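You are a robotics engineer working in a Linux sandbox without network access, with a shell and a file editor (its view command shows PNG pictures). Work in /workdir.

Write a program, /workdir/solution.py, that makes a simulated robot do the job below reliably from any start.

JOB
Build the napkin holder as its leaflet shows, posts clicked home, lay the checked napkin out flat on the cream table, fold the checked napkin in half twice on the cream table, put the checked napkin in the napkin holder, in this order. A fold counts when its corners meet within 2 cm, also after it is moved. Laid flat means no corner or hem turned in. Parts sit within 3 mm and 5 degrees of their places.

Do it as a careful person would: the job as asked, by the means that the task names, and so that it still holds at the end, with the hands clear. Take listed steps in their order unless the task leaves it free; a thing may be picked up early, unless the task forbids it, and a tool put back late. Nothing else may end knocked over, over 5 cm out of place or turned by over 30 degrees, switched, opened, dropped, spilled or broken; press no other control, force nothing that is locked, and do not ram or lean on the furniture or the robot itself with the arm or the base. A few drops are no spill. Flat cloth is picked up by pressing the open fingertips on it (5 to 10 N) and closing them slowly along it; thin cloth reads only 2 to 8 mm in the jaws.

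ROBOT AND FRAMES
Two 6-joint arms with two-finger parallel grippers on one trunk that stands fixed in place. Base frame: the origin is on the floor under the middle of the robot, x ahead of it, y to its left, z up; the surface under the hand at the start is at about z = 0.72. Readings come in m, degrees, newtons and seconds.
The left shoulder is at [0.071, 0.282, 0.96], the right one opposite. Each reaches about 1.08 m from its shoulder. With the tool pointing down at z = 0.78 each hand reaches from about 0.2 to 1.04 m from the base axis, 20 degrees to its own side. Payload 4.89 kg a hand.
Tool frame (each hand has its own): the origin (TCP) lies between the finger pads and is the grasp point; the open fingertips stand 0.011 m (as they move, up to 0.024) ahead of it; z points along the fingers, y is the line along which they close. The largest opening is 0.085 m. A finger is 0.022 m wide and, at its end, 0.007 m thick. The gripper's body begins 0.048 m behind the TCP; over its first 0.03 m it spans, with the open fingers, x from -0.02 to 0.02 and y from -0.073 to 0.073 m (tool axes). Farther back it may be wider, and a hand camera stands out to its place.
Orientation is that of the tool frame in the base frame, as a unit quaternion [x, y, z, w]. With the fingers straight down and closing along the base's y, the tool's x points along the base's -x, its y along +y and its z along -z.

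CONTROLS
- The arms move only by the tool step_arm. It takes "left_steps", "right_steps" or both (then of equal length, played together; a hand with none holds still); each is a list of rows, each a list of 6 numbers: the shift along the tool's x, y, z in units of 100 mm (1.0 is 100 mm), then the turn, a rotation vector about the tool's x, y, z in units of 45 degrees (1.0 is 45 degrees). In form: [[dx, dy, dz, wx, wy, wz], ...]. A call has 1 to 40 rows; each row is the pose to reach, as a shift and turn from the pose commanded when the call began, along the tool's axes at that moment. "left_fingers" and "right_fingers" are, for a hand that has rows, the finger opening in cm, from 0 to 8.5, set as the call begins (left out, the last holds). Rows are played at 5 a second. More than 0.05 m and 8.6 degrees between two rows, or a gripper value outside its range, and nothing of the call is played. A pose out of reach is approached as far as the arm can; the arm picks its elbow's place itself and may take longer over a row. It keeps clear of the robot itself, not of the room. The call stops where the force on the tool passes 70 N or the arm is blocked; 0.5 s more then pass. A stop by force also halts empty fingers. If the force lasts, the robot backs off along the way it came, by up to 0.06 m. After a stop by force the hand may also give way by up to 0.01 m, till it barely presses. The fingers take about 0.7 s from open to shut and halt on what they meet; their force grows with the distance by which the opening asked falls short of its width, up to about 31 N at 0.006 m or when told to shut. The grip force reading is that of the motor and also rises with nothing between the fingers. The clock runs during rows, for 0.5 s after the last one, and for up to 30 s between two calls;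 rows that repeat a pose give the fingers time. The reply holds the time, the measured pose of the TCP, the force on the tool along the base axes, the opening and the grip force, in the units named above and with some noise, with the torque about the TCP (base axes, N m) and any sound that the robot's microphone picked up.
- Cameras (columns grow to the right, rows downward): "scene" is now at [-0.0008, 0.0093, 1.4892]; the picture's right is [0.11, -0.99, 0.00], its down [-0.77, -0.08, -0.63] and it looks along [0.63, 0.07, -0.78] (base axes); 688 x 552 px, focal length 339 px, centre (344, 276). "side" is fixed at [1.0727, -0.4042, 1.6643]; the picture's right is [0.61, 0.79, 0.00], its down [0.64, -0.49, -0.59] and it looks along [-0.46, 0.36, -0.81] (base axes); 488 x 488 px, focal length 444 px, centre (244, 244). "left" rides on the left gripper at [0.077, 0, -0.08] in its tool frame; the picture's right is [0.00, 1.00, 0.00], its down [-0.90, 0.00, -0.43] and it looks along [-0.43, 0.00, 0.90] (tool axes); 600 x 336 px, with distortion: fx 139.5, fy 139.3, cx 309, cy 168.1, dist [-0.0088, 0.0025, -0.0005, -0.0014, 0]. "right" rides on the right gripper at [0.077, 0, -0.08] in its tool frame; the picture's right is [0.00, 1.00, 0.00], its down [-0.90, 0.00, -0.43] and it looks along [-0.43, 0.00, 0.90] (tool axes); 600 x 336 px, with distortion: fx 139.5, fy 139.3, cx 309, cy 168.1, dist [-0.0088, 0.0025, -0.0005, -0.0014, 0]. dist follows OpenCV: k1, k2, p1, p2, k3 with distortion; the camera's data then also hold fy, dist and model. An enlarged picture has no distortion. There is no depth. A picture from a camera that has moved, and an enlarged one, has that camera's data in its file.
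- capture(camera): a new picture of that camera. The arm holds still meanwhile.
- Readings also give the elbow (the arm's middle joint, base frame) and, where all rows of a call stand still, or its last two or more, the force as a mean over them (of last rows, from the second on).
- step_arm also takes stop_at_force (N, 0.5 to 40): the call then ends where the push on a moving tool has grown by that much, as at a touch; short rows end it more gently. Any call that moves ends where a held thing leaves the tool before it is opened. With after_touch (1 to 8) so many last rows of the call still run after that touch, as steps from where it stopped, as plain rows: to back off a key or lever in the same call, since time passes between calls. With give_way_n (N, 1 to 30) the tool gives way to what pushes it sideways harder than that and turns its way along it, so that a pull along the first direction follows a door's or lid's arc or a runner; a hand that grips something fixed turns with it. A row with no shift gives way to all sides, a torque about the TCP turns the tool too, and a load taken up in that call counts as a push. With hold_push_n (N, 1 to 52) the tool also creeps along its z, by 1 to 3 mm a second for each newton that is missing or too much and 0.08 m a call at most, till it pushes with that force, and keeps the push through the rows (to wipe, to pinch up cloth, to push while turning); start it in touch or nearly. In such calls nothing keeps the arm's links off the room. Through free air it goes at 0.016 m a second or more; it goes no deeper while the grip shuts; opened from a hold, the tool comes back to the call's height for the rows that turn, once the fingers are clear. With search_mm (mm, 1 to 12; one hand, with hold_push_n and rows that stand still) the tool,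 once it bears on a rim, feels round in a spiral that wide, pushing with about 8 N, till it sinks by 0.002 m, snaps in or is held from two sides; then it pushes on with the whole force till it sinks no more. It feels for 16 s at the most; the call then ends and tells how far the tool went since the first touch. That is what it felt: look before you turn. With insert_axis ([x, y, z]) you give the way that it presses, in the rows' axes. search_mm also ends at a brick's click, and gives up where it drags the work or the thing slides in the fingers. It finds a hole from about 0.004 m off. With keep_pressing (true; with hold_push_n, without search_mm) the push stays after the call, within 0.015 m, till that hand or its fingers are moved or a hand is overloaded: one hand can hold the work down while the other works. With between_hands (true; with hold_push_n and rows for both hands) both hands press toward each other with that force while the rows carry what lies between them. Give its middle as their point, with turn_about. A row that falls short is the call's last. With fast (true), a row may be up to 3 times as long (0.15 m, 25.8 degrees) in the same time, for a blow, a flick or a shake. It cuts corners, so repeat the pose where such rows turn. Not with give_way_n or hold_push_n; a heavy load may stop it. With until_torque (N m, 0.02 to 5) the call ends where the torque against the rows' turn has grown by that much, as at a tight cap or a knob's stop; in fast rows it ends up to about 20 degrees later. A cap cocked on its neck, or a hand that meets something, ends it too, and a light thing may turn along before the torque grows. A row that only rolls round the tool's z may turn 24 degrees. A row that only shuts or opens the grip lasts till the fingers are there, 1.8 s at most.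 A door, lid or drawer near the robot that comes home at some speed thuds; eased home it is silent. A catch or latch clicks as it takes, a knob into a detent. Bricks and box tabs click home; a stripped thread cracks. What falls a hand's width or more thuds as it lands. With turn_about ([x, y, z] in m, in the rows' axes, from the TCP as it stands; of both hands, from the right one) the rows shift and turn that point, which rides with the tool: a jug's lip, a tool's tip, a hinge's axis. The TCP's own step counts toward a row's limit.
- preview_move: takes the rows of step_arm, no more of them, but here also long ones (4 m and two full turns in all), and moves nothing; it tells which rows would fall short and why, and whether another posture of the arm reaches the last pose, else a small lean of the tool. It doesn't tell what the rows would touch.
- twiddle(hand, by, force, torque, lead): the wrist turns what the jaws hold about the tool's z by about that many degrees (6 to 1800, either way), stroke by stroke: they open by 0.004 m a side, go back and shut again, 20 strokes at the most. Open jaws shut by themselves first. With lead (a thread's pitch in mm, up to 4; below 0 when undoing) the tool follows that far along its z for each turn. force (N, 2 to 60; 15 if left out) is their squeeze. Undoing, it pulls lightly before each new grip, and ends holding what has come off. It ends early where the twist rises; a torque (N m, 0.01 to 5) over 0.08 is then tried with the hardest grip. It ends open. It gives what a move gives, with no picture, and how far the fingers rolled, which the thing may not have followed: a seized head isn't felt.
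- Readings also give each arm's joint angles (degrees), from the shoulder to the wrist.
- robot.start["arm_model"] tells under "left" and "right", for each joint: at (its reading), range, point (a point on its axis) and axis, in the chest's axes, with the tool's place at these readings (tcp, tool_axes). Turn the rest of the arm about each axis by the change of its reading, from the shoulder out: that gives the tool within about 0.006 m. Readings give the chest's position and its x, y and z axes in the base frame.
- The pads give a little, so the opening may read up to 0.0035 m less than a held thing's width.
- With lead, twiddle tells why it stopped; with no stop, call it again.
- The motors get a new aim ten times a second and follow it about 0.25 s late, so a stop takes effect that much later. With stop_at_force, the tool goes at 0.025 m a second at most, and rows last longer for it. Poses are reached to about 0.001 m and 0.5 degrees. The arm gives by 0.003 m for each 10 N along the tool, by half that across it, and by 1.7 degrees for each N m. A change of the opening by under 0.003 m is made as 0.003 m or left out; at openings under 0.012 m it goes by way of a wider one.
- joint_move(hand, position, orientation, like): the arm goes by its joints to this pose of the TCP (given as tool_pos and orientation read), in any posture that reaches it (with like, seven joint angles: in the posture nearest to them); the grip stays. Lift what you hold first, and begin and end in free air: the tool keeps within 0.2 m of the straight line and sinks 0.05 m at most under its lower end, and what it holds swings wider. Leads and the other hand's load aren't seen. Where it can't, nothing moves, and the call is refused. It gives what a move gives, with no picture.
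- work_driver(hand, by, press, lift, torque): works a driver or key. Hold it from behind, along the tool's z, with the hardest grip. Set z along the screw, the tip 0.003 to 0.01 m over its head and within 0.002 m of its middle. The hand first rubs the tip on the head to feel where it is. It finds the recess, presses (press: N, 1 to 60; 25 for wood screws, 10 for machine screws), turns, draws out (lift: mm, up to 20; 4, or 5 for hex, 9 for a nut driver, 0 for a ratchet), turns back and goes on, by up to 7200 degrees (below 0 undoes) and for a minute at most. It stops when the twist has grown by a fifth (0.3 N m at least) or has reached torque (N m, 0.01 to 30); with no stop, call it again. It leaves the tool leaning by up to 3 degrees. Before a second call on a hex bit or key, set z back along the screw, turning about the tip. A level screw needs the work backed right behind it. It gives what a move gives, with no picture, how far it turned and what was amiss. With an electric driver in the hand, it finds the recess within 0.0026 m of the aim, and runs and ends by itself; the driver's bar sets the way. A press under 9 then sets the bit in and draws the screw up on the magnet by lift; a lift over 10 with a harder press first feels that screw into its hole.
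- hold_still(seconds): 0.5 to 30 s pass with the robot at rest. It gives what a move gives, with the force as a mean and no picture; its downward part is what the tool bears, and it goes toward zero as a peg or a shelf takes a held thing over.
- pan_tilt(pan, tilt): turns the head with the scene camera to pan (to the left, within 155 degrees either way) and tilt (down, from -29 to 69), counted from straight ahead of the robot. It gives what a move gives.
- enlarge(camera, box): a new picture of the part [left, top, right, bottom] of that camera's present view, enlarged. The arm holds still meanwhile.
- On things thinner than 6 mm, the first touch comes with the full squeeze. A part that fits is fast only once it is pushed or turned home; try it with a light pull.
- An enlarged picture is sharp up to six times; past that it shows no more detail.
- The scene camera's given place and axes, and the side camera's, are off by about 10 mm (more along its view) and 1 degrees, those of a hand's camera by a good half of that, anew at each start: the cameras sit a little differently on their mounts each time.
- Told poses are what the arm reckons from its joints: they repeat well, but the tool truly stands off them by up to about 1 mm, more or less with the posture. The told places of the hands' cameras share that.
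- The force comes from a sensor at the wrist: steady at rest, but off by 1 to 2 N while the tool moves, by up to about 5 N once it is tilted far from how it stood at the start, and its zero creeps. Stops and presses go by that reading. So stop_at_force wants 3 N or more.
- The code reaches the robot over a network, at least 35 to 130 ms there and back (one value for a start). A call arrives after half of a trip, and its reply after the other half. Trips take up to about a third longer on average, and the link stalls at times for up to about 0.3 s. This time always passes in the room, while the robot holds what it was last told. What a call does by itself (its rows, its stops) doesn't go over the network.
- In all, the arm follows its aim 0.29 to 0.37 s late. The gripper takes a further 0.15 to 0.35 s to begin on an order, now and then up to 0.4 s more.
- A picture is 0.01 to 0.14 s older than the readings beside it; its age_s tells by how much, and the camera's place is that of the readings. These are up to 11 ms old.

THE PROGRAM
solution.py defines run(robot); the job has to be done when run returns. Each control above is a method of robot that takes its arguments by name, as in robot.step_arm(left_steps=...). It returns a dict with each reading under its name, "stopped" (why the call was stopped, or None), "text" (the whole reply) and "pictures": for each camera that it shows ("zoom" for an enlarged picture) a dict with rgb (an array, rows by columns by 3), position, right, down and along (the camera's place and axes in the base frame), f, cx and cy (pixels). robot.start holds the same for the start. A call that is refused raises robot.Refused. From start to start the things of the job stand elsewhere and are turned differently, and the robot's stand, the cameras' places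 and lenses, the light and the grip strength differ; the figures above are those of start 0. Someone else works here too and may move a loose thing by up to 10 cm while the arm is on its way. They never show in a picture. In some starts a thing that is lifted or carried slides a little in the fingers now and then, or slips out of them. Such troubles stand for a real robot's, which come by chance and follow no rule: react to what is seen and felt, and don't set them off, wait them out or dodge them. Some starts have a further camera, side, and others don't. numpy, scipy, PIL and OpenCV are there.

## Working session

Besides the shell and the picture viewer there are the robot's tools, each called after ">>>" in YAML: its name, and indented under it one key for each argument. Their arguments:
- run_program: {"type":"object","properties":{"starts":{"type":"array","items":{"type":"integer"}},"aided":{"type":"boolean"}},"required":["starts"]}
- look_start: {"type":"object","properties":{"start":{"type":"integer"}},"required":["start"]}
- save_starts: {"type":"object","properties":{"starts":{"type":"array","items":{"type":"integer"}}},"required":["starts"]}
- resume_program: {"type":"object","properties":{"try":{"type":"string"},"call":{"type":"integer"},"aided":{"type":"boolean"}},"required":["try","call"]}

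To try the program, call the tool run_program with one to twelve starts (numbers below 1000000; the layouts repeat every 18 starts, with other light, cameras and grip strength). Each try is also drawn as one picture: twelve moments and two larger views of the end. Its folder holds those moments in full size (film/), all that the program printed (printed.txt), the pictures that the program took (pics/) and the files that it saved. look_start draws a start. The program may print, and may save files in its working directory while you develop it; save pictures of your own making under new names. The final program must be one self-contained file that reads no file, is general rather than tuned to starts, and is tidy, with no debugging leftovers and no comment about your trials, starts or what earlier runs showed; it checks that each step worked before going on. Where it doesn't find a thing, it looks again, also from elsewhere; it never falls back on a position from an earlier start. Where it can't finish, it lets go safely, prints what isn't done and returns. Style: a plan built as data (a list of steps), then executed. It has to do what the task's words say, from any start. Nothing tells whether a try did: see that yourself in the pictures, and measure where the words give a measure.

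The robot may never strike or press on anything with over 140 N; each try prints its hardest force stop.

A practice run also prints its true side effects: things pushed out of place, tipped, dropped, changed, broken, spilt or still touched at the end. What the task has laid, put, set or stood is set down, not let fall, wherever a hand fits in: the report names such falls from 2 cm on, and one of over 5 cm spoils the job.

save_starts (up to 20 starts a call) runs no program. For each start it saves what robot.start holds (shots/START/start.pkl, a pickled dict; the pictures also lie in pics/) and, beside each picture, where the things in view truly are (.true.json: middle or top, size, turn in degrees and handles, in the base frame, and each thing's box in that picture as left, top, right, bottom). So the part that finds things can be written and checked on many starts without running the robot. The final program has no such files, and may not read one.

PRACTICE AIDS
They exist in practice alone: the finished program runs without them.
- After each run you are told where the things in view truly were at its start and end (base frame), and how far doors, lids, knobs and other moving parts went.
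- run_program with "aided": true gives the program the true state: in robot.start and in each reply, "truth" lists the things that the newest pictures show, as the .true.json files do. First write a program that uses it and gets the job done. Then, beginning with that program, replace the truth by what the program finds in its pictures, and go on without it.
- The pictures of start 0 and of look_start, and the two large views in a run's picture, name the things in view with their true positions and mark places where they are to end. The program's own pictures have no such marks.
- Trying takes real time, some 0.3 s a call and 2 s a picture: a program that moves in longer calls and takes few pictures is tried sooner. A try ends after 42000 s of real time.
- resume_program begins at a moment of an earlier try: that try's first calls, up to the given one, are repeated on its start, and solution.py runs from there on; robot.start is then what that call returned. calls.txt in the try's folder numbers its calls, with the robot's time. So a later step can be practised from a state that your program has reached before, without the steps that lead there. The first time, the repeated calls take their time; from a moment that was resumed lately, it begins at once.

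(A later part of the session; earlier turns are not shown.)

View /workdir/tmp/a.png

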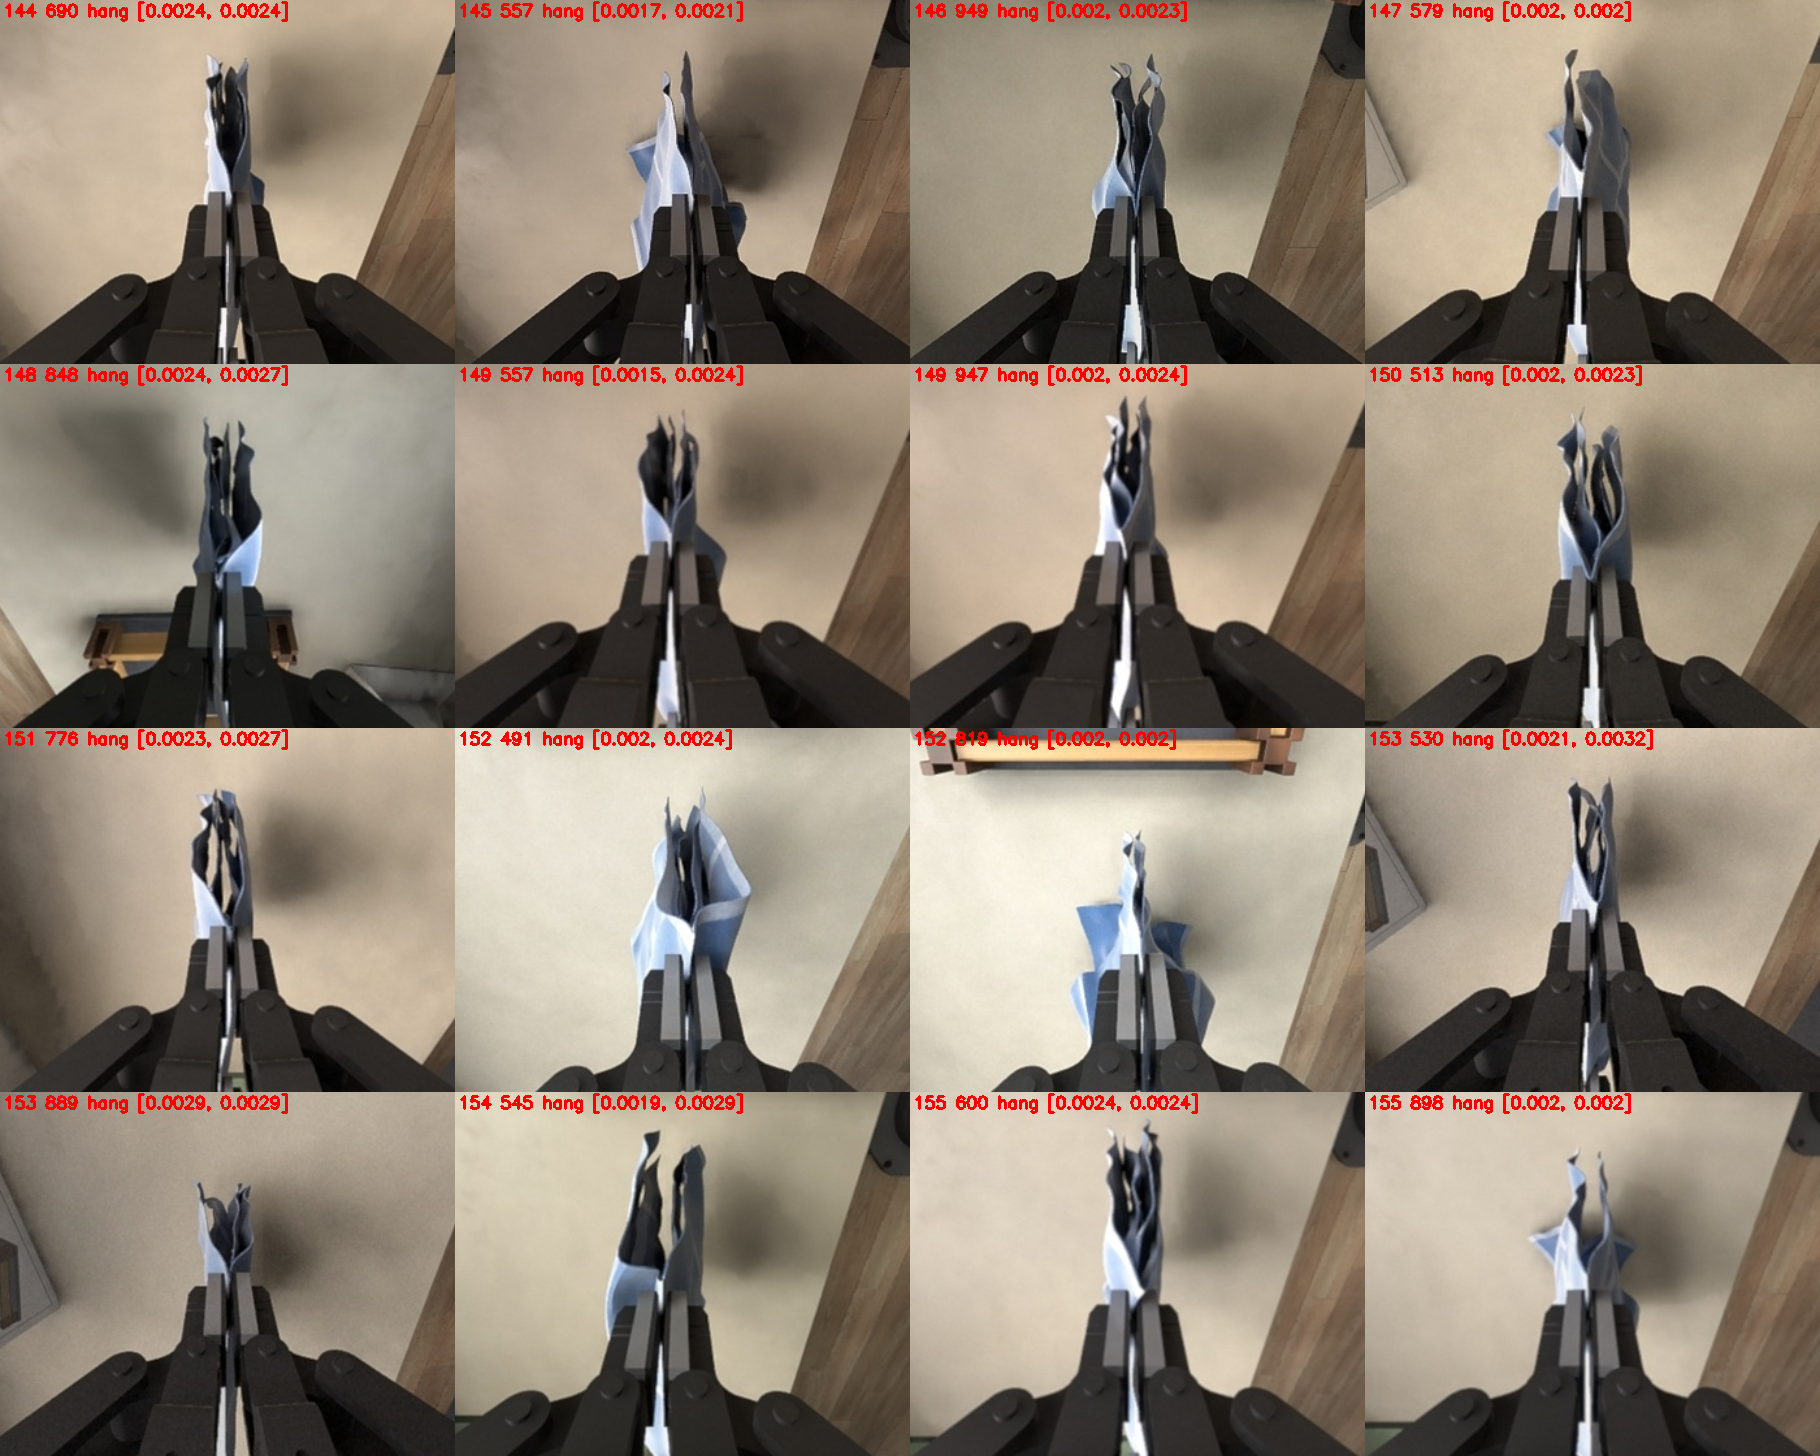

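```bash
cd /workdir; ls; wc -l src/*.py 2>/dev/null || wc -l *.py
```

```text
cl.py
ds.py
edit.py
last.sh
lg.py
lib.py
mk.py
mkdev.sh
mock.py
mont.py
pics
rs.py
runs
shots
show.sh
solution.py
src
st.py
start0
t1.py
t2.py
t3.py
t4.py
t5.py
t6.py
t7.py
t8.py
t9.py
tmp
   291 src/bench.py
   513 src/build.py
    74 src/cl0.py
    52 src/cl1.py
   542 src/cloth.py
   244 src/core.py
    50 src/d1.py
   148 src/dev.py
    82 src/dev0.py
    21 src/e1.py
    24 src/e10.py
    18 src/e11.py
    19 src/e12.py
    40 src/e13.py
    37 src/e14.py
    27 src/e15.py
    42 src/e16.py
    38 src/e17.py
    42 src/e18.py
    31 src/e19.py
    16 src/e2.py
    48 src/e20.py
    16 src/e21.py
    79 src/e22.py
     5 src/e23.py
    59 src/e24.py
    98 src/e25.py
   102 src/e26.py
    12 src/e27.py
    80 src/e28.py
     8 src/e29.py
    26 src/e3.py
    17 src/e4.py
    19 src/e5.py
    14 src/e6.py
    36 src/e7.py
    35 src/e8.py
    17 src/e9.py
    72 src/eye.py
    92 src/face.py
   158 src/find.py
   156 src/fit.py
   381 src/flat.py
   385 src/fold.py
   345 src/hands.py
    14 src/m1.py
    14 src/m2.py
    68 src/main.py
   154 src/outline.py
    75 src/page.py
    86 src/room.py
    47 src/rs.py
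    20 src/x1.py
    11 src/x2.py
  5100 total
```

```bash
cd /workdir; cat src/fold.py; cat src/main.py; cat src/dev.py
```

```text
# ---------------------------------------------------------------- folding the napkin

HALF, STRIPE = 0.156, 0.0064
# Stops as (way from the middle of the folded napkin's place, height, share of the lean).
LANDING = ((-0.17, 0.188, 0), (-0.16, 0.15, 0), (-0.06, 0.109, 0), (0.026, 0.028, 0.57))
Manner = collections.namedtuple("Manner", "width stretch landing leaving")
HALVING = Manner(SIDE, 0.01, LANDING + ((0.057, 0.008, 1),), ((0.09, 0.022, 0.85), (0.082, 0.04, 0.3), (0.07, 0.04, 0)))
QUARTERING = Manner(SIDE / 2, 0.004, LANDING + ((0.057, 0.004, 1), (0.054, 0.008, 1)), ((0.045, 0.06, 0),))
Fold = collections.namedtuple("Fold", "cost holds tools spin way centre lean manner")


def line_pinches(bench, ends, acrosses, gaps=(0.012,)):
    """The ways for both hands to raise a small, even pleat at the two ends of a line."""
    return two_handed(bench, [Hold(end, across, STILL, 0.038) for end, across in zip(ends, acrosses)], gaps)


def swinging(bench, tools, place, spin, height, spread=0.0):
    """The stops that carry the hanging napkin to that place and turn it on the way."""
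    start = held_line(tools)[0]
    for share in np.linspace(0, 1, 2 + int(abs(spin) / 25))[:-1]:
        yield swung(bench, tools, start + share * (at_height(place, TABLE) - start) + UP * height, share * spin, spread=spread)


def fold_course(bench, plan, tools, spread=0.0):
    """The stops that hang the halves up, those that draw them onto the table, the front one underneath, and those
    that take the open fingers off them."""
    def along(path):
        return (swung(bench, tools, plan.centre + plan.way * s + UP * z, plan.spin, plan.way, plan.lean * leaned, spread)
                for s, z, leaned in path)

    lifting = swinging(bench, tools, plan.centre + plan.way * LANDING[0][0], plan.spin, LANDING[0][1], spread)
    return lifting, along(plan.manner.landing), along(plan.manner.leaving)


def best_fold(bench, starts, manner, sequel):
    """The cheapest fold that the arms can do, or None. `starts` holds (cost, holds, tools, front); `sequel` tells the cost
    of the step that follows a fold."""
    blocks, plans, known, best = bench.blocks(), [], {}, None
    for angle, x, y in itertools.product(range(0, 360, 30), (0, -0.04, -0.08, 0.05), (0, -0.05, 0.06, 0.12)):
        way, centre = direction(angle), bench.spot + vec(x, y, 0)
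        foot = rim_of(centre + way * LANDING[0][0], way, 0, manner.width)
        if min(clearance(bench, rim_of(centre, way, HALF + 0.01, manner.width), blocks[1:]), leeway(foot, blocks[1:])) > 0.01:
            for (cost, holds, tools, front), lean in itertools.product(starts, (35, 20)):
                spin = wrap(angle - heading(front))
                if abs(spin) < 115:
                    cost += 2 * norm(centre - bench.spot) + abs(spin) * manner.width / 33 + abs(wrap(angle, 90)) / 200 + (35 - lean) / 20
                    plans.append(Fold(cost, holds, tools, spin, way, centre, lean, manner))
    for plan in sorted(plans, key=lambda plan: plan.cost):
        if best is not None and plan.cost > best.cost - 0.1:
            break
        key = id(plan.centre)
        if plan.cost + known.get(key, 0) < (best.cost if best else np.inf) and passes(
                bench, plan.tools, itertools.chain(*fold_course(bench, plan, plan.tools)), blocks):
            if key not in known:
                known[key] = sequel(plan)
            if plan.cost + known[key] < (best.cost if best else np.inf):
                best = plan._replace(cost=plan.cost + known[key])
    return best


def first_fold(bench, napkin):
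    starts = []
    for k in range(2):
        a, b, c, d = np.roll(napkin.corners, -k, 0)
        ends = np.array([a + b, d + c]) / 2
        inward = unit(ends[1] - ends[0]) * 0.03
        for cost, holds, tools in line_pinches(bench, ends + (inward, -inward), (unit(b - a), unit(c - d)), (0.012, 0.07)):
            starts += [(0.5 * cost, holds, tools, np.cross(UP, inward) * sense) for sense in (1, -1)]

    def sequel(plan):
        pinches = line_pinches(bench, plan.centre + np.outer((1, -1), plan.way) * (HALF / 2 - 0.015), [np.cross(UP, plan.way)] * 2)
        return 2 * max(0.05, min((cost for cost, _, _ in pinches), default=np.inf) - 0.7)

    return best_fold(bench, starts, HALVING, sequel)


def second_starts(bench, napkin):
    middle, long, short = napkin.box()
    ends = np.array([np.mean([napkin.edge(middle + short * k, long * sense) for k in (-0.3, 0.3)], axis=0) for sense in (1, -1)])
    edges = np.array([napkin.edge(ends.mean(0), short * sense) for sense in (1, -1)])
    inward, across = unit(edges[1] - edges[0]) * 0.012, unit(ends[0] - ends[1])
    return [(0.7 * cost, holds, tools, np.cross(UP, inward) * sense)
            for cost, holds, tools in line_pinches(bench, edges + (inward, -inward), (across, across), (0.012, 0.045)) for sense in (1, -1)]


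def second_fold(bench, napkin):
    """The same grip has to take the napkin on into the holder."""
    def sequel(plan):
        *_, tools = fold_course(bench, plan, plan.tools)[2]
        return 0 if any(stowings(bench, [(0, None, tools, plan.way)])) else np.inf

    starts = [(plan.cost, *start[1:]) for start in second_starts(bench, napkin) for plan in itertools.islice(stowings(bench, [start]), 1)]
    return best_fold(bench, starts, QUARTERING, sequel)


def stripe_offset(view, point, across, along):
    """How far from the point, along `across`, the clearest white stripe lies, or None; it is looked at over the stretch `along`."""
    offsets = np.arange(-0.024, 0.0245, 0.001)
    places = point + np.outer(offsets, across)[:, None] + np.outer(np.linspace(0, 1, 15), along)
    profile = ndimage.gaussian_filter1d(np.median(view.sample(view.project(places), view.logs[..., 0]), axis=1), 1.5)
    ridge = profile[7:-7] - np.maximum(profile[:-14], profile[14:])
    weights = np.maximum(ridge - ridge.max() / 2, 0)
    return float(offsets[7:-7] @ weights / weights.sum()) if ridge.max() > 0.12 else None


def centred(bench, napkin, hand, tool, hold):
    """The tool pose moved along its closing line, so that the napkin's middle line lies midway between the fingers. That line
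    is the edge of the middle stripe which faces the white hem."""
    inward = unit(napkin.middle - hold.point)
    offset = stripe_offset(bench.eyes[hand].look(area(hold.point, 0.06, 0)), hold.point, hold.across, inward * 0.025)
    white = np.sign(napkin.paleness(hold.across) - napkin.paleness(-hold.across))
    note('centred', hand, offset, round(napkin.paleness(hold.across) - napkin.paleness(-hold.across), 2))
    return tool if offset is None else shifted(tool, hold.across * (offset + white * STRIPE / 2))


def pinch_halves(bench, tools, holds):
    """Pinch both layers of the halved napkin, anew while the hand at its hems has only one; tells whether both hands hold it."""
    hem = bench.hems[0]
    at_hem = max(holds, key=lambda hand: holds[hand].point @ hem)
    # Coming down on a slant, the fingertips lay the edge of the first fold over outward.
    press_on(bench, tools, FIRM, -hem * 0.008)
    for tries_left in (2, 1, 0):
        caught = pinch(bench, holds, FIRM)
        if caught and bench.rig.opening(at_hem) > TWO_LAYERS or not tries_left:
            return caught
        dbg_hands(bench, 'thin', [at_hem])
        bench.rig.stay(HANDS, 5, hold_push_n=FIRM)
        bench.rig.stay(HANDS, 6, fingers=holds[at_hem].bite, hold_push_n=FIRM)


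def take_fold(bench, napkin, plan):
    """Pinch all the napkin's layers as the plan says; tells the ways in which its open sides will face once it is turned."""
    if plan is None:
        raise Spoilt("the napkin does not lie as it should, or not within reach")
    holds, hems = plan.holds, bench.hems
    dbg_plan('fold', plan.tools)
    note('plan', round(plan.cost, 2), 'spin', round(plan.spin), 'way', round(heading(plan.way)), plan.lean)
    hover(bench, plan.tools, holds)
    check_unmoved(bench, "left", napkin)
    tools = {hand: centred(bench, napkin, hand, tool, holds[hand]) for hand, tool in plan.tools.items()}
    if hems:
        caught = pinch_halves(bench, tools, holds)
    else:
        press_on(bench, tools, PUSH)
        caught = pinch(bench, holds, PUSH)
    dbg_hands(bench, 'shut', HANDS)
    if not caught:
        iron_out(bench, HANDS, napkin.middle)
        raise Trouble("the fingers did not catch the cloth")
    bench.hems = []
    return [turn(UP, plan.spin) @ hem for hem in hems]


def press_flat(bench, way):
    """Press the pleat under the fingertips down, which leans that way."""
    bench.rig.stay(HANDS, 1, fingers=0.004)
    tools = {hand: touching(at_height(apply(tool, UP * TIP), TABLE), tool[:3, :3]) for hand, tool in present(bench, HANDS).items()}
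    press_on(bench, tools, PUSH, way * 0.008)
    move_hands(bench, [raised(present(bench, HANDS), 0.06)], 0.12)


def fold(bench, napkin, plan):
    """Pinch up the middle line, so that the halves hang together, draw them onto the table and open the fingers; tells the
    stops that lead on from there."""
    hems, tools = take_fold(bench, napkin, plan), present(bench, HANDS)
    carry(bench, [next(fold_course(bench, plan, tools)[0])], 0.12)
    lifting, landing, leaving = map(list, fold_course(bench, plan, tools, draw_taut(bench, plan.manner.stretch)))
    dbg_hands(bench, 'hang', HANDS[:1 + len(hems)])
    bench.napkin, bench.trail = plan.centre, -plan.way
    carry(bench, lifting[1:] + landing, 0.1)
    dbg_hands(bench, 'down', HANDS[:1])
    release(bench, 0.022)
    dbg_hands(bench, 'loose', HANDS[:1 + len(hems)])
    bench.hems = hems + [-plan.way]
    return leaving


def halved(bench, napkin):
    return len(bench.hems) == 1 and napkin.measures(SIDE, SIDE / 2)


def see_half(bench):
    napkin = last_seen(bench)
    if not halved(bench, napkin):
        raise Spoilt("the halves do not meet")
    return napkin


def fold_once(bench):
    napkin = last_seen(bench)
    plan = first_fold(bench, napkin) if napkin.flat else None
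    move_hands(bench, fold(bench, napkin, plan), 0.1)
    press_flat(bench, plan.way)
    lift_off(bench, HANDS)
    bench.seen = see_half(bench)


def fold_again(bench):
    """The open fingers stay about the fold, ready to take it on to the holder."""
    napkin = see_half(bench)
    bench.onward = fold(bench, napkin, second_fold(bench, napkin))
    bench.rig.stay(HANDS, 10)


# ---------------------------------------------------------------- putting it away

# Stops as (way from the holder's middle, height, lean).
OVER_WALL = ((-0.165, 0.22, 0), (-0.165, 0.175, 0), (-0.1, 0.16, 10), (-0.03, 0.112, 20))
INTO_HOLDER = ((0.022, 0.064, 20), (0.052, 0.036, 12), (0.066, 0.022, 4))
OUT_OF_HOLDER = ((0.07, 0.034, 2), (0.076, 0.066, 0), (0.076, 0.14, 0))
Stowing = collections.namedtuple("Stowing", "cost tools spin way shift")


def stow_course(bench, plan):
    """The stops that hang the folded napkin up before the holder, those that draw it over its side, which bends its end back,
    those that lay it down, and those that take the open fingers off it."""
    def along(path):
        return (swung(bench, plan.tools, middle + plan.way * s + UP * z, plan.spin, plan.way, lean, slack=30) for s, z, lean in path)

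    middle = at_height(bench.holder[:3, 3], TABLE)
    lifting = swinging(bench, plan.tools, middle + plan.way * OVER_WALL[0][0], plan.spin, OVER_WALL[0][1])
    return itertools.chain(lifting, along(OVER_WALL[:1])), along(OVER_WALL[1:]), along(INTO_HOLDER), along(OUT_OF_HOLDER)


def with_holder_slid(bench, shift):
    imagined = copy.copy(bench)
    imagined.holder = shifted(bench.holder, shift)
    return imagined


def stowings(bench, starts, shifts=(STILL,)):
    """The ways, cheapest first, to take the napkin from one of the starts into the holder, slid by one of the shifts."""
    plans = []
    for (cost, _, tools, front), k, shift in itertools.product(starts, range(4), shifts):
        way = direction(heading(bench.holder[:3, 0]) + 90 * k)
        stretch = max(norm((bench.holder[:3, 3] + shift + way * 0.07 - bench.rig.arms[hand].root)[:2]) for hand in tools)
        # Other things may lie close behind the holder and to its right.
        spin, crowded = wrap(heading(way) - heading(front)), max(0, way[1], -way[0])
        if abs(spin) < 115:
            cost += abs(spin) / 200 + 1.5 * crowded + 0.15 * np.count_nonzero(shift) + norm(shift) + 6 * max(0, stretch - 0.91)
            plans.append(Stowing(cost, tools, spin, way, shift))
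    for plan in sorted(plans, key=lambda plan: plan.cost):
        imagined = with_holder_slid(bench, plan.shift)
        if passes(imagined, plan.tools, itertools.chain(*stow_course(imagined, plan)), imagined.blocks()):
            yield plan


def holder_shifts(bench, napkin):
    """The ways to slide the holder toward the robot's middle that keep it on the table and off the napkin."""
    yield STILL
    for x, y in itertools.product((0, -0.04, -0.08, -0.11), (0.06, 0.12, 0.17, 0.22, 0.27)):
        imagined = with_holder_slid(bench, vec(x, y, 0))
        plate = rim_of(imagined.holder[:3, 3], imagined.holder[:3, 0], *SLAB.half[:2] * 2)
        if min(inside(bench.table, plate).min() + 0.02, leeway(plate, bench.fixtures()[1:])) > 0.003 \
                and not on_holder(imagined, napkin.rim, 0.03).any():
            yield vec(x, y, 0)


def best_shift(bench, napkin):
    """How the holder is to be slid so that the halved napkin can be folded and taken on into it, or None."""
    plans = stowings(bench, second_starts(bench, napkin), list(holder_shifts(bench, napkin)))
    return next((plan.shift for plan in plans if second_fold(with_holder_slid(bench, plan.shift), napkin)), None)


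def fetch_holder(bench):
    """Turn the halved napkin lengthwise, so that the hands work side by side, and slide the holder to where both reach it."""
    napkin = see_half(bench)
    askew = wrap(heading(napkin.box()[1]), 180)
    shift = best_shift(bench, napkin) if abs(askew) < 25 else None
    if shift is None:
        turn_napkin(bench, napkin, pivot(bench), -askew)
        napkin = see_half(bench)
        shift = best_shift(bench, napkin)
    note('plan fetch', shift)
    if shift is None:
        raise Spoilt("the hands cannot take the napkin from there to the holder")
    for seat, way in ((NEAR_SLAT, AHEAD), (LEFT_SLAT, LEFT)):
        if shift @ way:
            pull_holder(bench, seat, shift * way)
    if not shift.any():
        check_holder(bench)
    bench.seen = napkin


def put_away(bench):
    """Shut the fingers on the last fold again and lay the napkin in the holder."""
    rising, hems, bench.onward = bench.onward, bench.hems, None
    plan = rising and next(stowings(bench, [(0, None, rising[-1], -hems[-1])]), None)
    note('plan', plan and (round(plan.cost, 2), round(plan.spin), round(heading(plan.way))))
    if not plan or not shut(bench, HANDS):
        raise Spoilt("the fingers have lost the fold")
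    dbg_hands(bench, 'shut', HANDS)
    lifting, crossing, landing, leaving = map(list, stow_course(bench, plan))
< truncated lines 296-359 >
... hand in itertools.product((0, 15, -15), (0, 180, 90, -90), HANDS[::-1])), 0.004, 0.003)
    bench.take_over(hand)
    bench.travel(hand, shifted(tool, UP * 0.1 - out * 0.03), fingers=0.004)
    press_on(bench, raised({hand: tool}, -0.003), PUSH, out * 0.03)
    bench.rig.stay(hand, 10)
    bench.rig.nudge(hand, UP * 0.1, speed=0.08)


def check_corners(bench):
    """Make sure that the napkin lies in the holder with its four corners together."""
    napkin, out = see_napkin(bench), unit(sum(bench.hems))
    if not napkin.measures(SIDE / 2, SIDE / 2) or not on_holder(bench, napkin.rim, -0.015).all():
        raise Spoilt("the napkin does not lie neatly in the holder")
    tip = napkin.tip(out).place
    for pressed in (False, True):
        view = look_down(bench, tip, 0.3, 0.06)
        dbg_corner(view)
        cloth = corner_cloth(view, tip)
        across = stagger(cloth, out)
        height = rise(bench, cloth, tip, out)
        dbg_result(bench, across, height)
        if across > 0.017:
            raise Spoilt("the napkin's corners do not meet")
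        if pressed or height < 0.006:
            break
        press_corner(bench, tip, out)
    dbg_again()


# ---------------------------------------------------------------- the plan

Step = collections.namedtuple("Step", "name action arguments recovery attempts")


def recover_napkin(bench):
    bench.seen = bench.onward = None
    free_hands(bench)


FRESH_START = Step("slide the holder aside", clear_spot, (), recover_napkin, 4)
PLAN = [
    Step("find the base and its parts", get_bearings, (), None, 3),
    Step("click the far left post home", fit_part, (("post", 0),), sort_out_parts, 6),
    Step("click the far right post home", fit_part, (("post", 3),), sort_out_parts, 6),
    Step("click the near left post home", fit_part, (("post", 1),), sort_out_parts, 6),
    Step("click the near right post home", fit_part, (("post", 2),), sort_out_parts, 6),
    Step("slide the left slat in", fit_part, (LEFT_SLAT,), sort_out_parts, 6),
    Step("slide the right slat in", fit_part, (RIGHT_SLAT,), sort_out_parts, 6),
    Step("slide the near slat in", fit_part, (NEAR_SLAT,), sort_out_parts, 6),
    Step("slide the far slat in", fit_part, (FAR_SLAT,), sort_out_parts, 6),
    Step("find room for the napkin", choose_spot, (), None, 3),
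    FRESH_START,
    Step("lay the napkin out flat", lay_flat, (), recover_napkin, 2),
    Step("fold the napkin in half", fold_once, (), recover_napkin, 10),
    Step("bring the holder near", fetch_holder, (), recover_napkin, 10),
    Step("fold the napkin in half again", fold_again, (), recover_napkin, 10),
    Step("put the napkin in the holder", put_away, (), recover_napkin, 8),
    Step("check that its corners meet", check_corners, (), recover_napkin, 8),
    Step("take the hands away", draw_back, (HANDS,), None, 2),
]


def work_through(bench, mishaps):
    """Carry the plan out, with new attempts where a step fails; tells the steps that are not done."""
    failures, index, recovery = collections.Counter(), 0, None
    while index < len(PLAN):
        step = PLAN[index]
        try:
            if recovery is not None:
                recovery(bench)
            note('STEP', step.name, round(time.time() - T0))
            step.action(bench, *step.arguments)
            index, recovery = index + 1, None
        except mishaps as trouble:
            print(f"{step.name}: {trouble}")
            note('TROUBLE', trouble)
            failures[step.name] += 1
            index, recovery = PLAN.index(FRESH_START) if isinstance(trouble, Spoilt) else index, step.recovery
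            if failures[step.name] >= step.attempts:
                break
    return PLAN[index:]


def run(robot):
    bench, mishaps = Bench(robot), (Trouble, robot.Refused)
    try:
        undone = work_through(bench, mishaps)
    except TimeUp:
        return print('TIME UP')
    for let_go_of in (put_back, free_hands) if undone else ():
        try:
            let_go_of(bench)
        except mishaps as trouble:
            print(f"letting go: {trouble}")
    print("Not done: " + "; ".join(step.name for step in undone) if undone else "Done.")
import os, time, pickle
np.set_printoptions(precision=4, suppress=True, linewidth=150)
START = int(os.getcwd().split('start')[-1].split('_')[0]) if 'start' in os.getcwd() else -1
T0 = time.time()
_call = Rig.call
def _logged(self, name, **k):
    r = _call(self, name, **k)
    self.n = getattr(self, 'n', 0) + 1
    extra = [l for l in r['text'].split('\n') if not l.startswith(('t:', 'left_', 'right_', 'chest', 'head', 'left j', 'right j')) and 'times; it has' not in l]
    with open('log.txt', 'a') as f:
        f.write(f"#{self.n} t={self.state['t']} real={time.time()-T0:.0f} {name} " + str({a: (len(b) if a.endswith('_steps') else b) for a, b in k.items()}) + ''.join(
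            f" | {h[0]} {self.state[h+'_tool_pos']} F{self.state[h+'_ft_force']} o={self.state[h+'_opening']} g={self.state[h+'_gripper_force']}" for h in HANDS if h + '_steps' in k) + ' ' + ' / '.join(extra) + '\n')
    return r
Rig.call = _logged
def note(*a):
    with open('log.txt', 'a') as f:
        print('   >>', *a, file=f)
def truth(rig, name):
    return [t for t in rig.state.get('truth', []) if t['name'] == name]
def snap(rig, cam, p, rad, tag):
    "dev picture about world point p"
    if cam in HANDS:
        c = dict(f=139.5, cx=309, cy=168); d = apply(np.linalg.inv(rig.tool(cam)), p) - vec(.077, 0, -.08)
        v = vec(d[1], d @ vec(-.903, 0, -.43), d @ vec(-.43, 0, .903)); W, H = 600, 336
    else:
        if not hasattr(rig, 'sc') or rig.sc[0] != rig.state['head pan, tilt']:
            rig.sc = rig.state['head pan, tilt'], rig.call('capture', camera='scene')['pictures']['scene']
        c = rig.sc[1]; d = p - c['position']; v = vec(d @ c['right'], d @ c['down'], d @ c['along']); H, W = c['rgb'].shape[:2]
    u = c['cx'] + c['f'] * v[0] / v[2]; w = c['cy'] + c['f'] * v[1] / v[2]; r = c['f'] * rad / v[2]
    rx = min(r * W / H, W / 2); r = min(r, H / 2); u = np.clip(u, rx, W - rx); w = np.clip(w, r, H - r)
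    pic = rig.call('enlarge', camera=cam, box=[int(u - rx), int(w - r), int(u + rx), int(w + r)])['pictures']['zoom']
    cv2.imwrite(f's{rig.n:03d}_{tag}.png', pic['rgb'][:, :, ::-1])
    return pic
def dbg(view, tag, *things):
    global DBG
    DBG = globals().get('DBG', 0) + 1
    k = 2 if tag == 'stock' else 1
    im = cv2.resize(view.rgb, None, fx=k, fy=k, interpolation=cv2.INTER_CUBIC)
    for shape, frame in things:
        for p in visible_edges(view, shape, frame, [t for t in things if t[0] is not shape])[1]:
            cv2.circle(im, (int((p[0] * k + (k - 1) / 2) * 8), int((p[1] * k + (k - 1) / 2) * 8)), 5, (0, 255, 0), -1, cv2.LINE_AA, 3)
    cv2.imwrite(f'd{DBG:03d}_{tag}.jpg', im[:, :, ::-1])
    pickle.dump((dict(rgb=view.rgb, told=view.told, frame=view.frame, f=view.f, centre=view.centre, white=view.white, fingers=[(s.boxes, f) for s, f in view.fingers]), [(s.boxes, f) for s, f in things]), open(f'd{DBG:03d}_{tag}.pkl', 'wb'))
    note('pic', DBG, tag)
LAST = {}
def _px(napkin, p):
    c = napkin.plan.cells(p); return int((napkin.plan.count - c[1]) * 2), int((napkin.plan.count - c[0]) * 2)
def dbg_cloth(bench, view, napkin, whole):
    global DBG
    DBG = globals().get('DBG', 0) + 1
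    t = truth(bench.rig, 'checked napkin'); t = t[0] if t else None
    pickle.dump((dict(rgb=view.rgb, told=view.told, frame=view.frame, f=view.f, centre=view.centre, white=view.white, fingers=[(s.boxes, f) for s, f in view.fingers]), []), open(f'd{DBG:03d}_cloth.pkl', 'wb'))
    pickle.dump(dict(truth=t, table=bench.table, holder=bench.holder, spot=bench.spot, trail=bench.trail, back=(bench.back, bench.back_end), middle=None if napkin is None else napkin.middle, call=bench.rig.n, fitted=list(bench.fitted), eyes={h: (e.mount, e.trim, e.white, e.lens.f, e.lens.centre) for h, e in bench.eyes.items()}, more={k: v for k, v in vars(bench).items() if k not in ('rig', 'eyes', 'fitted', 'loose', 'load', 'rounds', 'seen')}), open(f'd{DBG:03d}_state.pk', 'wb'))
    if napkin is None:
        cv2.imwrite(f'c{DBG:03d}.jpg', view.rgb[:, :, ::-1]); return note('pic', DBG, 'no napkin')
    im = np.nan_to_num(napkin.plan.draw(view, view.rgb.astype(np.float32)))[::-1, ::-1, ::-1].astype(np.uint8)
    im = cv2.resize(im, None, fx=2, fy=2, interpolation=cv2.INTER_CUBIC)
    for p in napkin.rim[::3]: cv2.circle(im, _px(napkin, p), 1, (0, 255, 255), -1)
    sq = napkin.share > 0.6
    if sq: cv2.polylines(im, [np.array([_px(napkin, p) for p in napkin.corners])], True, (0, 160, 0), 1)
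    for k, p in enumerate(t['own_corners'] if t else []): cv2.circle(im, _px(napkin, np.array(p)), 5, (0, 0, 255), 2); cv2.putText(im, str(k), _px(napkin, np.array(p) + (0.01, 0, 0)), 0, 0.6, (0, 0, 255), 2)
    _, a, b = napkin.box()
    text = f"#{bench.rig.n} a={napkin.share:.3f} box={norm(a):.3f}x{norm(b):.3f}" + (f" gap={max(g[0] for g in napkin.gaps()):.3f}" if sq else '') + (f" open={t['lies_open']} top={t['top_z']}" if t else '')
    u, v = _px(napkin, napkin.middle); u, v = np.clip(u, 270, 630), np.clip(v, 270, 630)
    LAST.update(im=im, napkin=napkin, name=f'c{DBG:03d}.jpg', crop=(slice(v - 270, v + 270), slice(u - 270, u + 270)))
    cv2.putText(im, text, (u - 268, v + 262), 0, 0.48, (0, 0, 0), 3); cv2.putText(im, text, (u - 268, v + 262), 0, 0.48, (255, 255, 255), 1)
    cv2.imwrite(LAST['name'], im[LAST['crop']])
    c = np.array(t['own_corners']) if t else None
    note('cloth', DBG, text, '' if whole else 'CUT', '' if t is None else f"d={[round(1000 * norm(c[i] - c[j])) for i, j in ((0, 1), (1, 2), (2, 3), (3, 0), (0, 2), (1, 3))]} z={(1000 * (c[:, 2] - TABLE)).round().astype(int).tolist()}")
def dbg_plan(tag, tools):
    for hand, T in tools.items():
        p = apply(T, UP * 0.02); y = T[:3, 1] * (0.008 if tag == 'sweep' else 0.028)
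        if LAST and LAST['napkin'] is not None:
            cv2.line(LAST['im'], _px(LAST['napkin'], p - y), _px(LAST['napkin'], p + y), (255, 0, 255) if hand == 'left' else (0, 255, 0), 3)
            cv2.imwrite(LAST['name'], LAST['im'][LAST['crop']])
    note(tag, [(h[0], T[:2, 3].round(3).tolist(), round(swing_and_yaw(T[:3, :3])[1]), round(np.degrees(np.arccos(min(1, -T[2, 2]))))) for h, T in tools.items()])
def dbg_map(free):
    cv2.imwrite('map.png', cv2.resize(free[::-1, ::-1].astype(np.uint8) * 255, None, fx=2, fy=2, interpolation=cv2.INTER_NEAREST))
def dbg_hands(bench, tag, hands, box=(195, 90, 425, 280)):
    if not DETAIL: return
    for h in hands:
        pic = bench.rig.call('enlarge', camera=h, box=list(box))['pictures']['zoom']
        cv2.imwrite(f's{bench.rig.n:03d}{h[0]}_{tag}.jpg', pic['rgb'][:, 60:-60, ::-1])
        t = truth(bench.rig, 'checked napkin')
        if t:
            c = np.array(t[0]['own_corners']); k = apply(np.linalg.inv(bench.rig.tool(h)), c) * 1000
            note(tag, 'o', bench.rig.opening(h), ((c - (0, 0, TABLE)) * 1000).round().astype(int).tolist(), 'd', [round(1000 * norm(c[i] - c[j])) for i, j in ((0, 1), (1, 2), (2, 3), (3, 0), (0, 2), (1, 3))], 'tool', k[np.linalg.norm(k, axis=1) < 50].round().astype(int).tolist())
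DETAIL = True
def dbg_cap():
    if time.time() - T0 > CAP: raise TimeUp()
class TimeUp(Exception): pass

CAP = 3600
def dbg_hang(bench):
    if not DETAIL: return
    rig = bench.rig; p = (rig.place('left') + rig.place('right')) / 2 - UP * 0.17
    if 'side' in rig.robot.start['pictures']:
        c = rig.robot.start['pictures']['side']; d = p - c['position']; v = vec(d @ c['right'], d @ c['down'], d @ c['along'])
        r = c['f'] * 0.3 / v[2]; u, w = (np.clip(c[k] + c['f'] * v[i] / v[2], r, 488 - r) for i, k in enumerate(('cx', 'cy')))
        pic = rig.call('enlarge', camera='side', box=[int(u - r), int(w - r), int(u + r), int(w + r)])['pictures']['zoom']
        cv2.imwrite(f's{rig.n:03d}s_hang.jpg', pic['rgb'][:, :, ::-1])
    try: snap(rig, 'scene', p, 0.25, 'hang')
    except Exception as e: note('snap', e)
RNG = np.random.default_rng(START + 1)
def variant(name, options):
    choice = options[RNG.integers(len(options))]
    note('variant', name, choice)
    return choice
def dbg_round(plan):
    dbg_plan('round', plan.tools)
    grasp, L = plan.grasp, plan.landing
    note('plan', {CONE: 'cone', TRIANGLE: 'tri', SQUARE: 'sq'}[grasp.shape], round(plan.cost, 2), round(grasp.cost, 2), '', 'scrape' * L.scraped, ''.join('d' if norm(h.drag) else 'b' for h in grasp.holds.values()), 'push', 6, 'spin', round(plan.spin), 'way', round(heading(L.way)), 'run', round(L.run - grasp.shape.length / 2, 2), L.centre[:2])
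AGAIN = True
def dbg_again():
    note('FINISHED', round(time.time() - T0))
    if AGAIN and time.time() - T0 < CAP - 500: raise Spoilt('once more')
def dbg_even(bench, napkin, holds):
    if not DETAIL or len(bench.hems) > 1: return
    out = []
    for h, hold in holds.items():
        view = bench.eyes[h].look(area(hold.point, 0.1, 0)); p = at_height(fingertips(bench, h), TABLE + 0.003); inw = unit(at_height(napkin.middle - p, 0))
        d = [stripe_offset(view, p + hold.across * s * (CHECK - hold.bite / 2), hold.across * s, inw * 0.012) for s in (1, -1)]
        out.append([None if x is None else round(1000 * x, 1) for x in d])
    note('even', out, 'across', hold.across[:2].round(2))
def dbg_parallax(bench, napkin):
    if not DETAIL: return
    global DBG
    for y in (0.2, -0.2):
        m = at_height(napkin.middle, TABLE); look_down(bench, m + LEFT * y, 0.42)
        h = min(HANDS, key=lambda h: norm(bench.rig.place(h) - m - LEFT * y)); view = bench.eyes[h].look(area(m, 0.22, 0)); DBG += 1
        pickle.dump((dict(rgb=view.rgb, told=view.told, frame=view.frame, f=view.f, centre=view.centre, white=view.white, fingers=[(s.boxes, f) for s, f in view.fingers]), []), open(f'd{DBG:03d}_par.pkl', 'wb'))

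def dbg_corner(view):
    global DBG
    if not DETAIL: return
    DBG += 1
    cv2.imwrite(f'k{DBG:03d}.png', view.rgb[:, :, ::-1])
    pickle.dump((dict(rgb=view.rgb, told=view.told, frame=view.frame, f=view.f, centre=view.centre, white=view.white, fingers=[(s.boxes, f) for s, f in view.fingers]), []), open(f'd{DBG:03d}_corner.pkl', 'wb'))
def dbg_result(bench, across, height):
    t = truth(bench.rig, 'checked napkin'); c = np.array(t[0]['own_corners']) if t else np.zeros((4, 3))
    note('RESULT', DBG, 'across %.0f rise %.0f' % (1000 * across, 1000 * height), 'true', round(1000 * max(norm(a - b) for a in c for b in c)), 'xy', round(1000 * max(norm((a - b)[:2]) for a in c for b in c)), 'z', (1000 * (c[:, 2] - .733)).round().astype(int).tolist())

def _safe(f):
    def g(*a, **k):
        try: return f(*a, **k)
        except Exception as e: note('DEBUGFAIL', f.__name__, repr(e)[:150])
    return g
dbg_result, dbg_corner, dbg_even, dbg_parallax, dbg, dbg_cloth, dbg_plan, dbg_hands, dbg_hang, dbg_round, dbg_map = map(_safe, (dbg_result, dbg_corner, dbg_even, dbg_parallax, dbg, dbg_cloth, dbg_plan, dbg_hands, dbg_hang, dbg_round, dbg_map))
```

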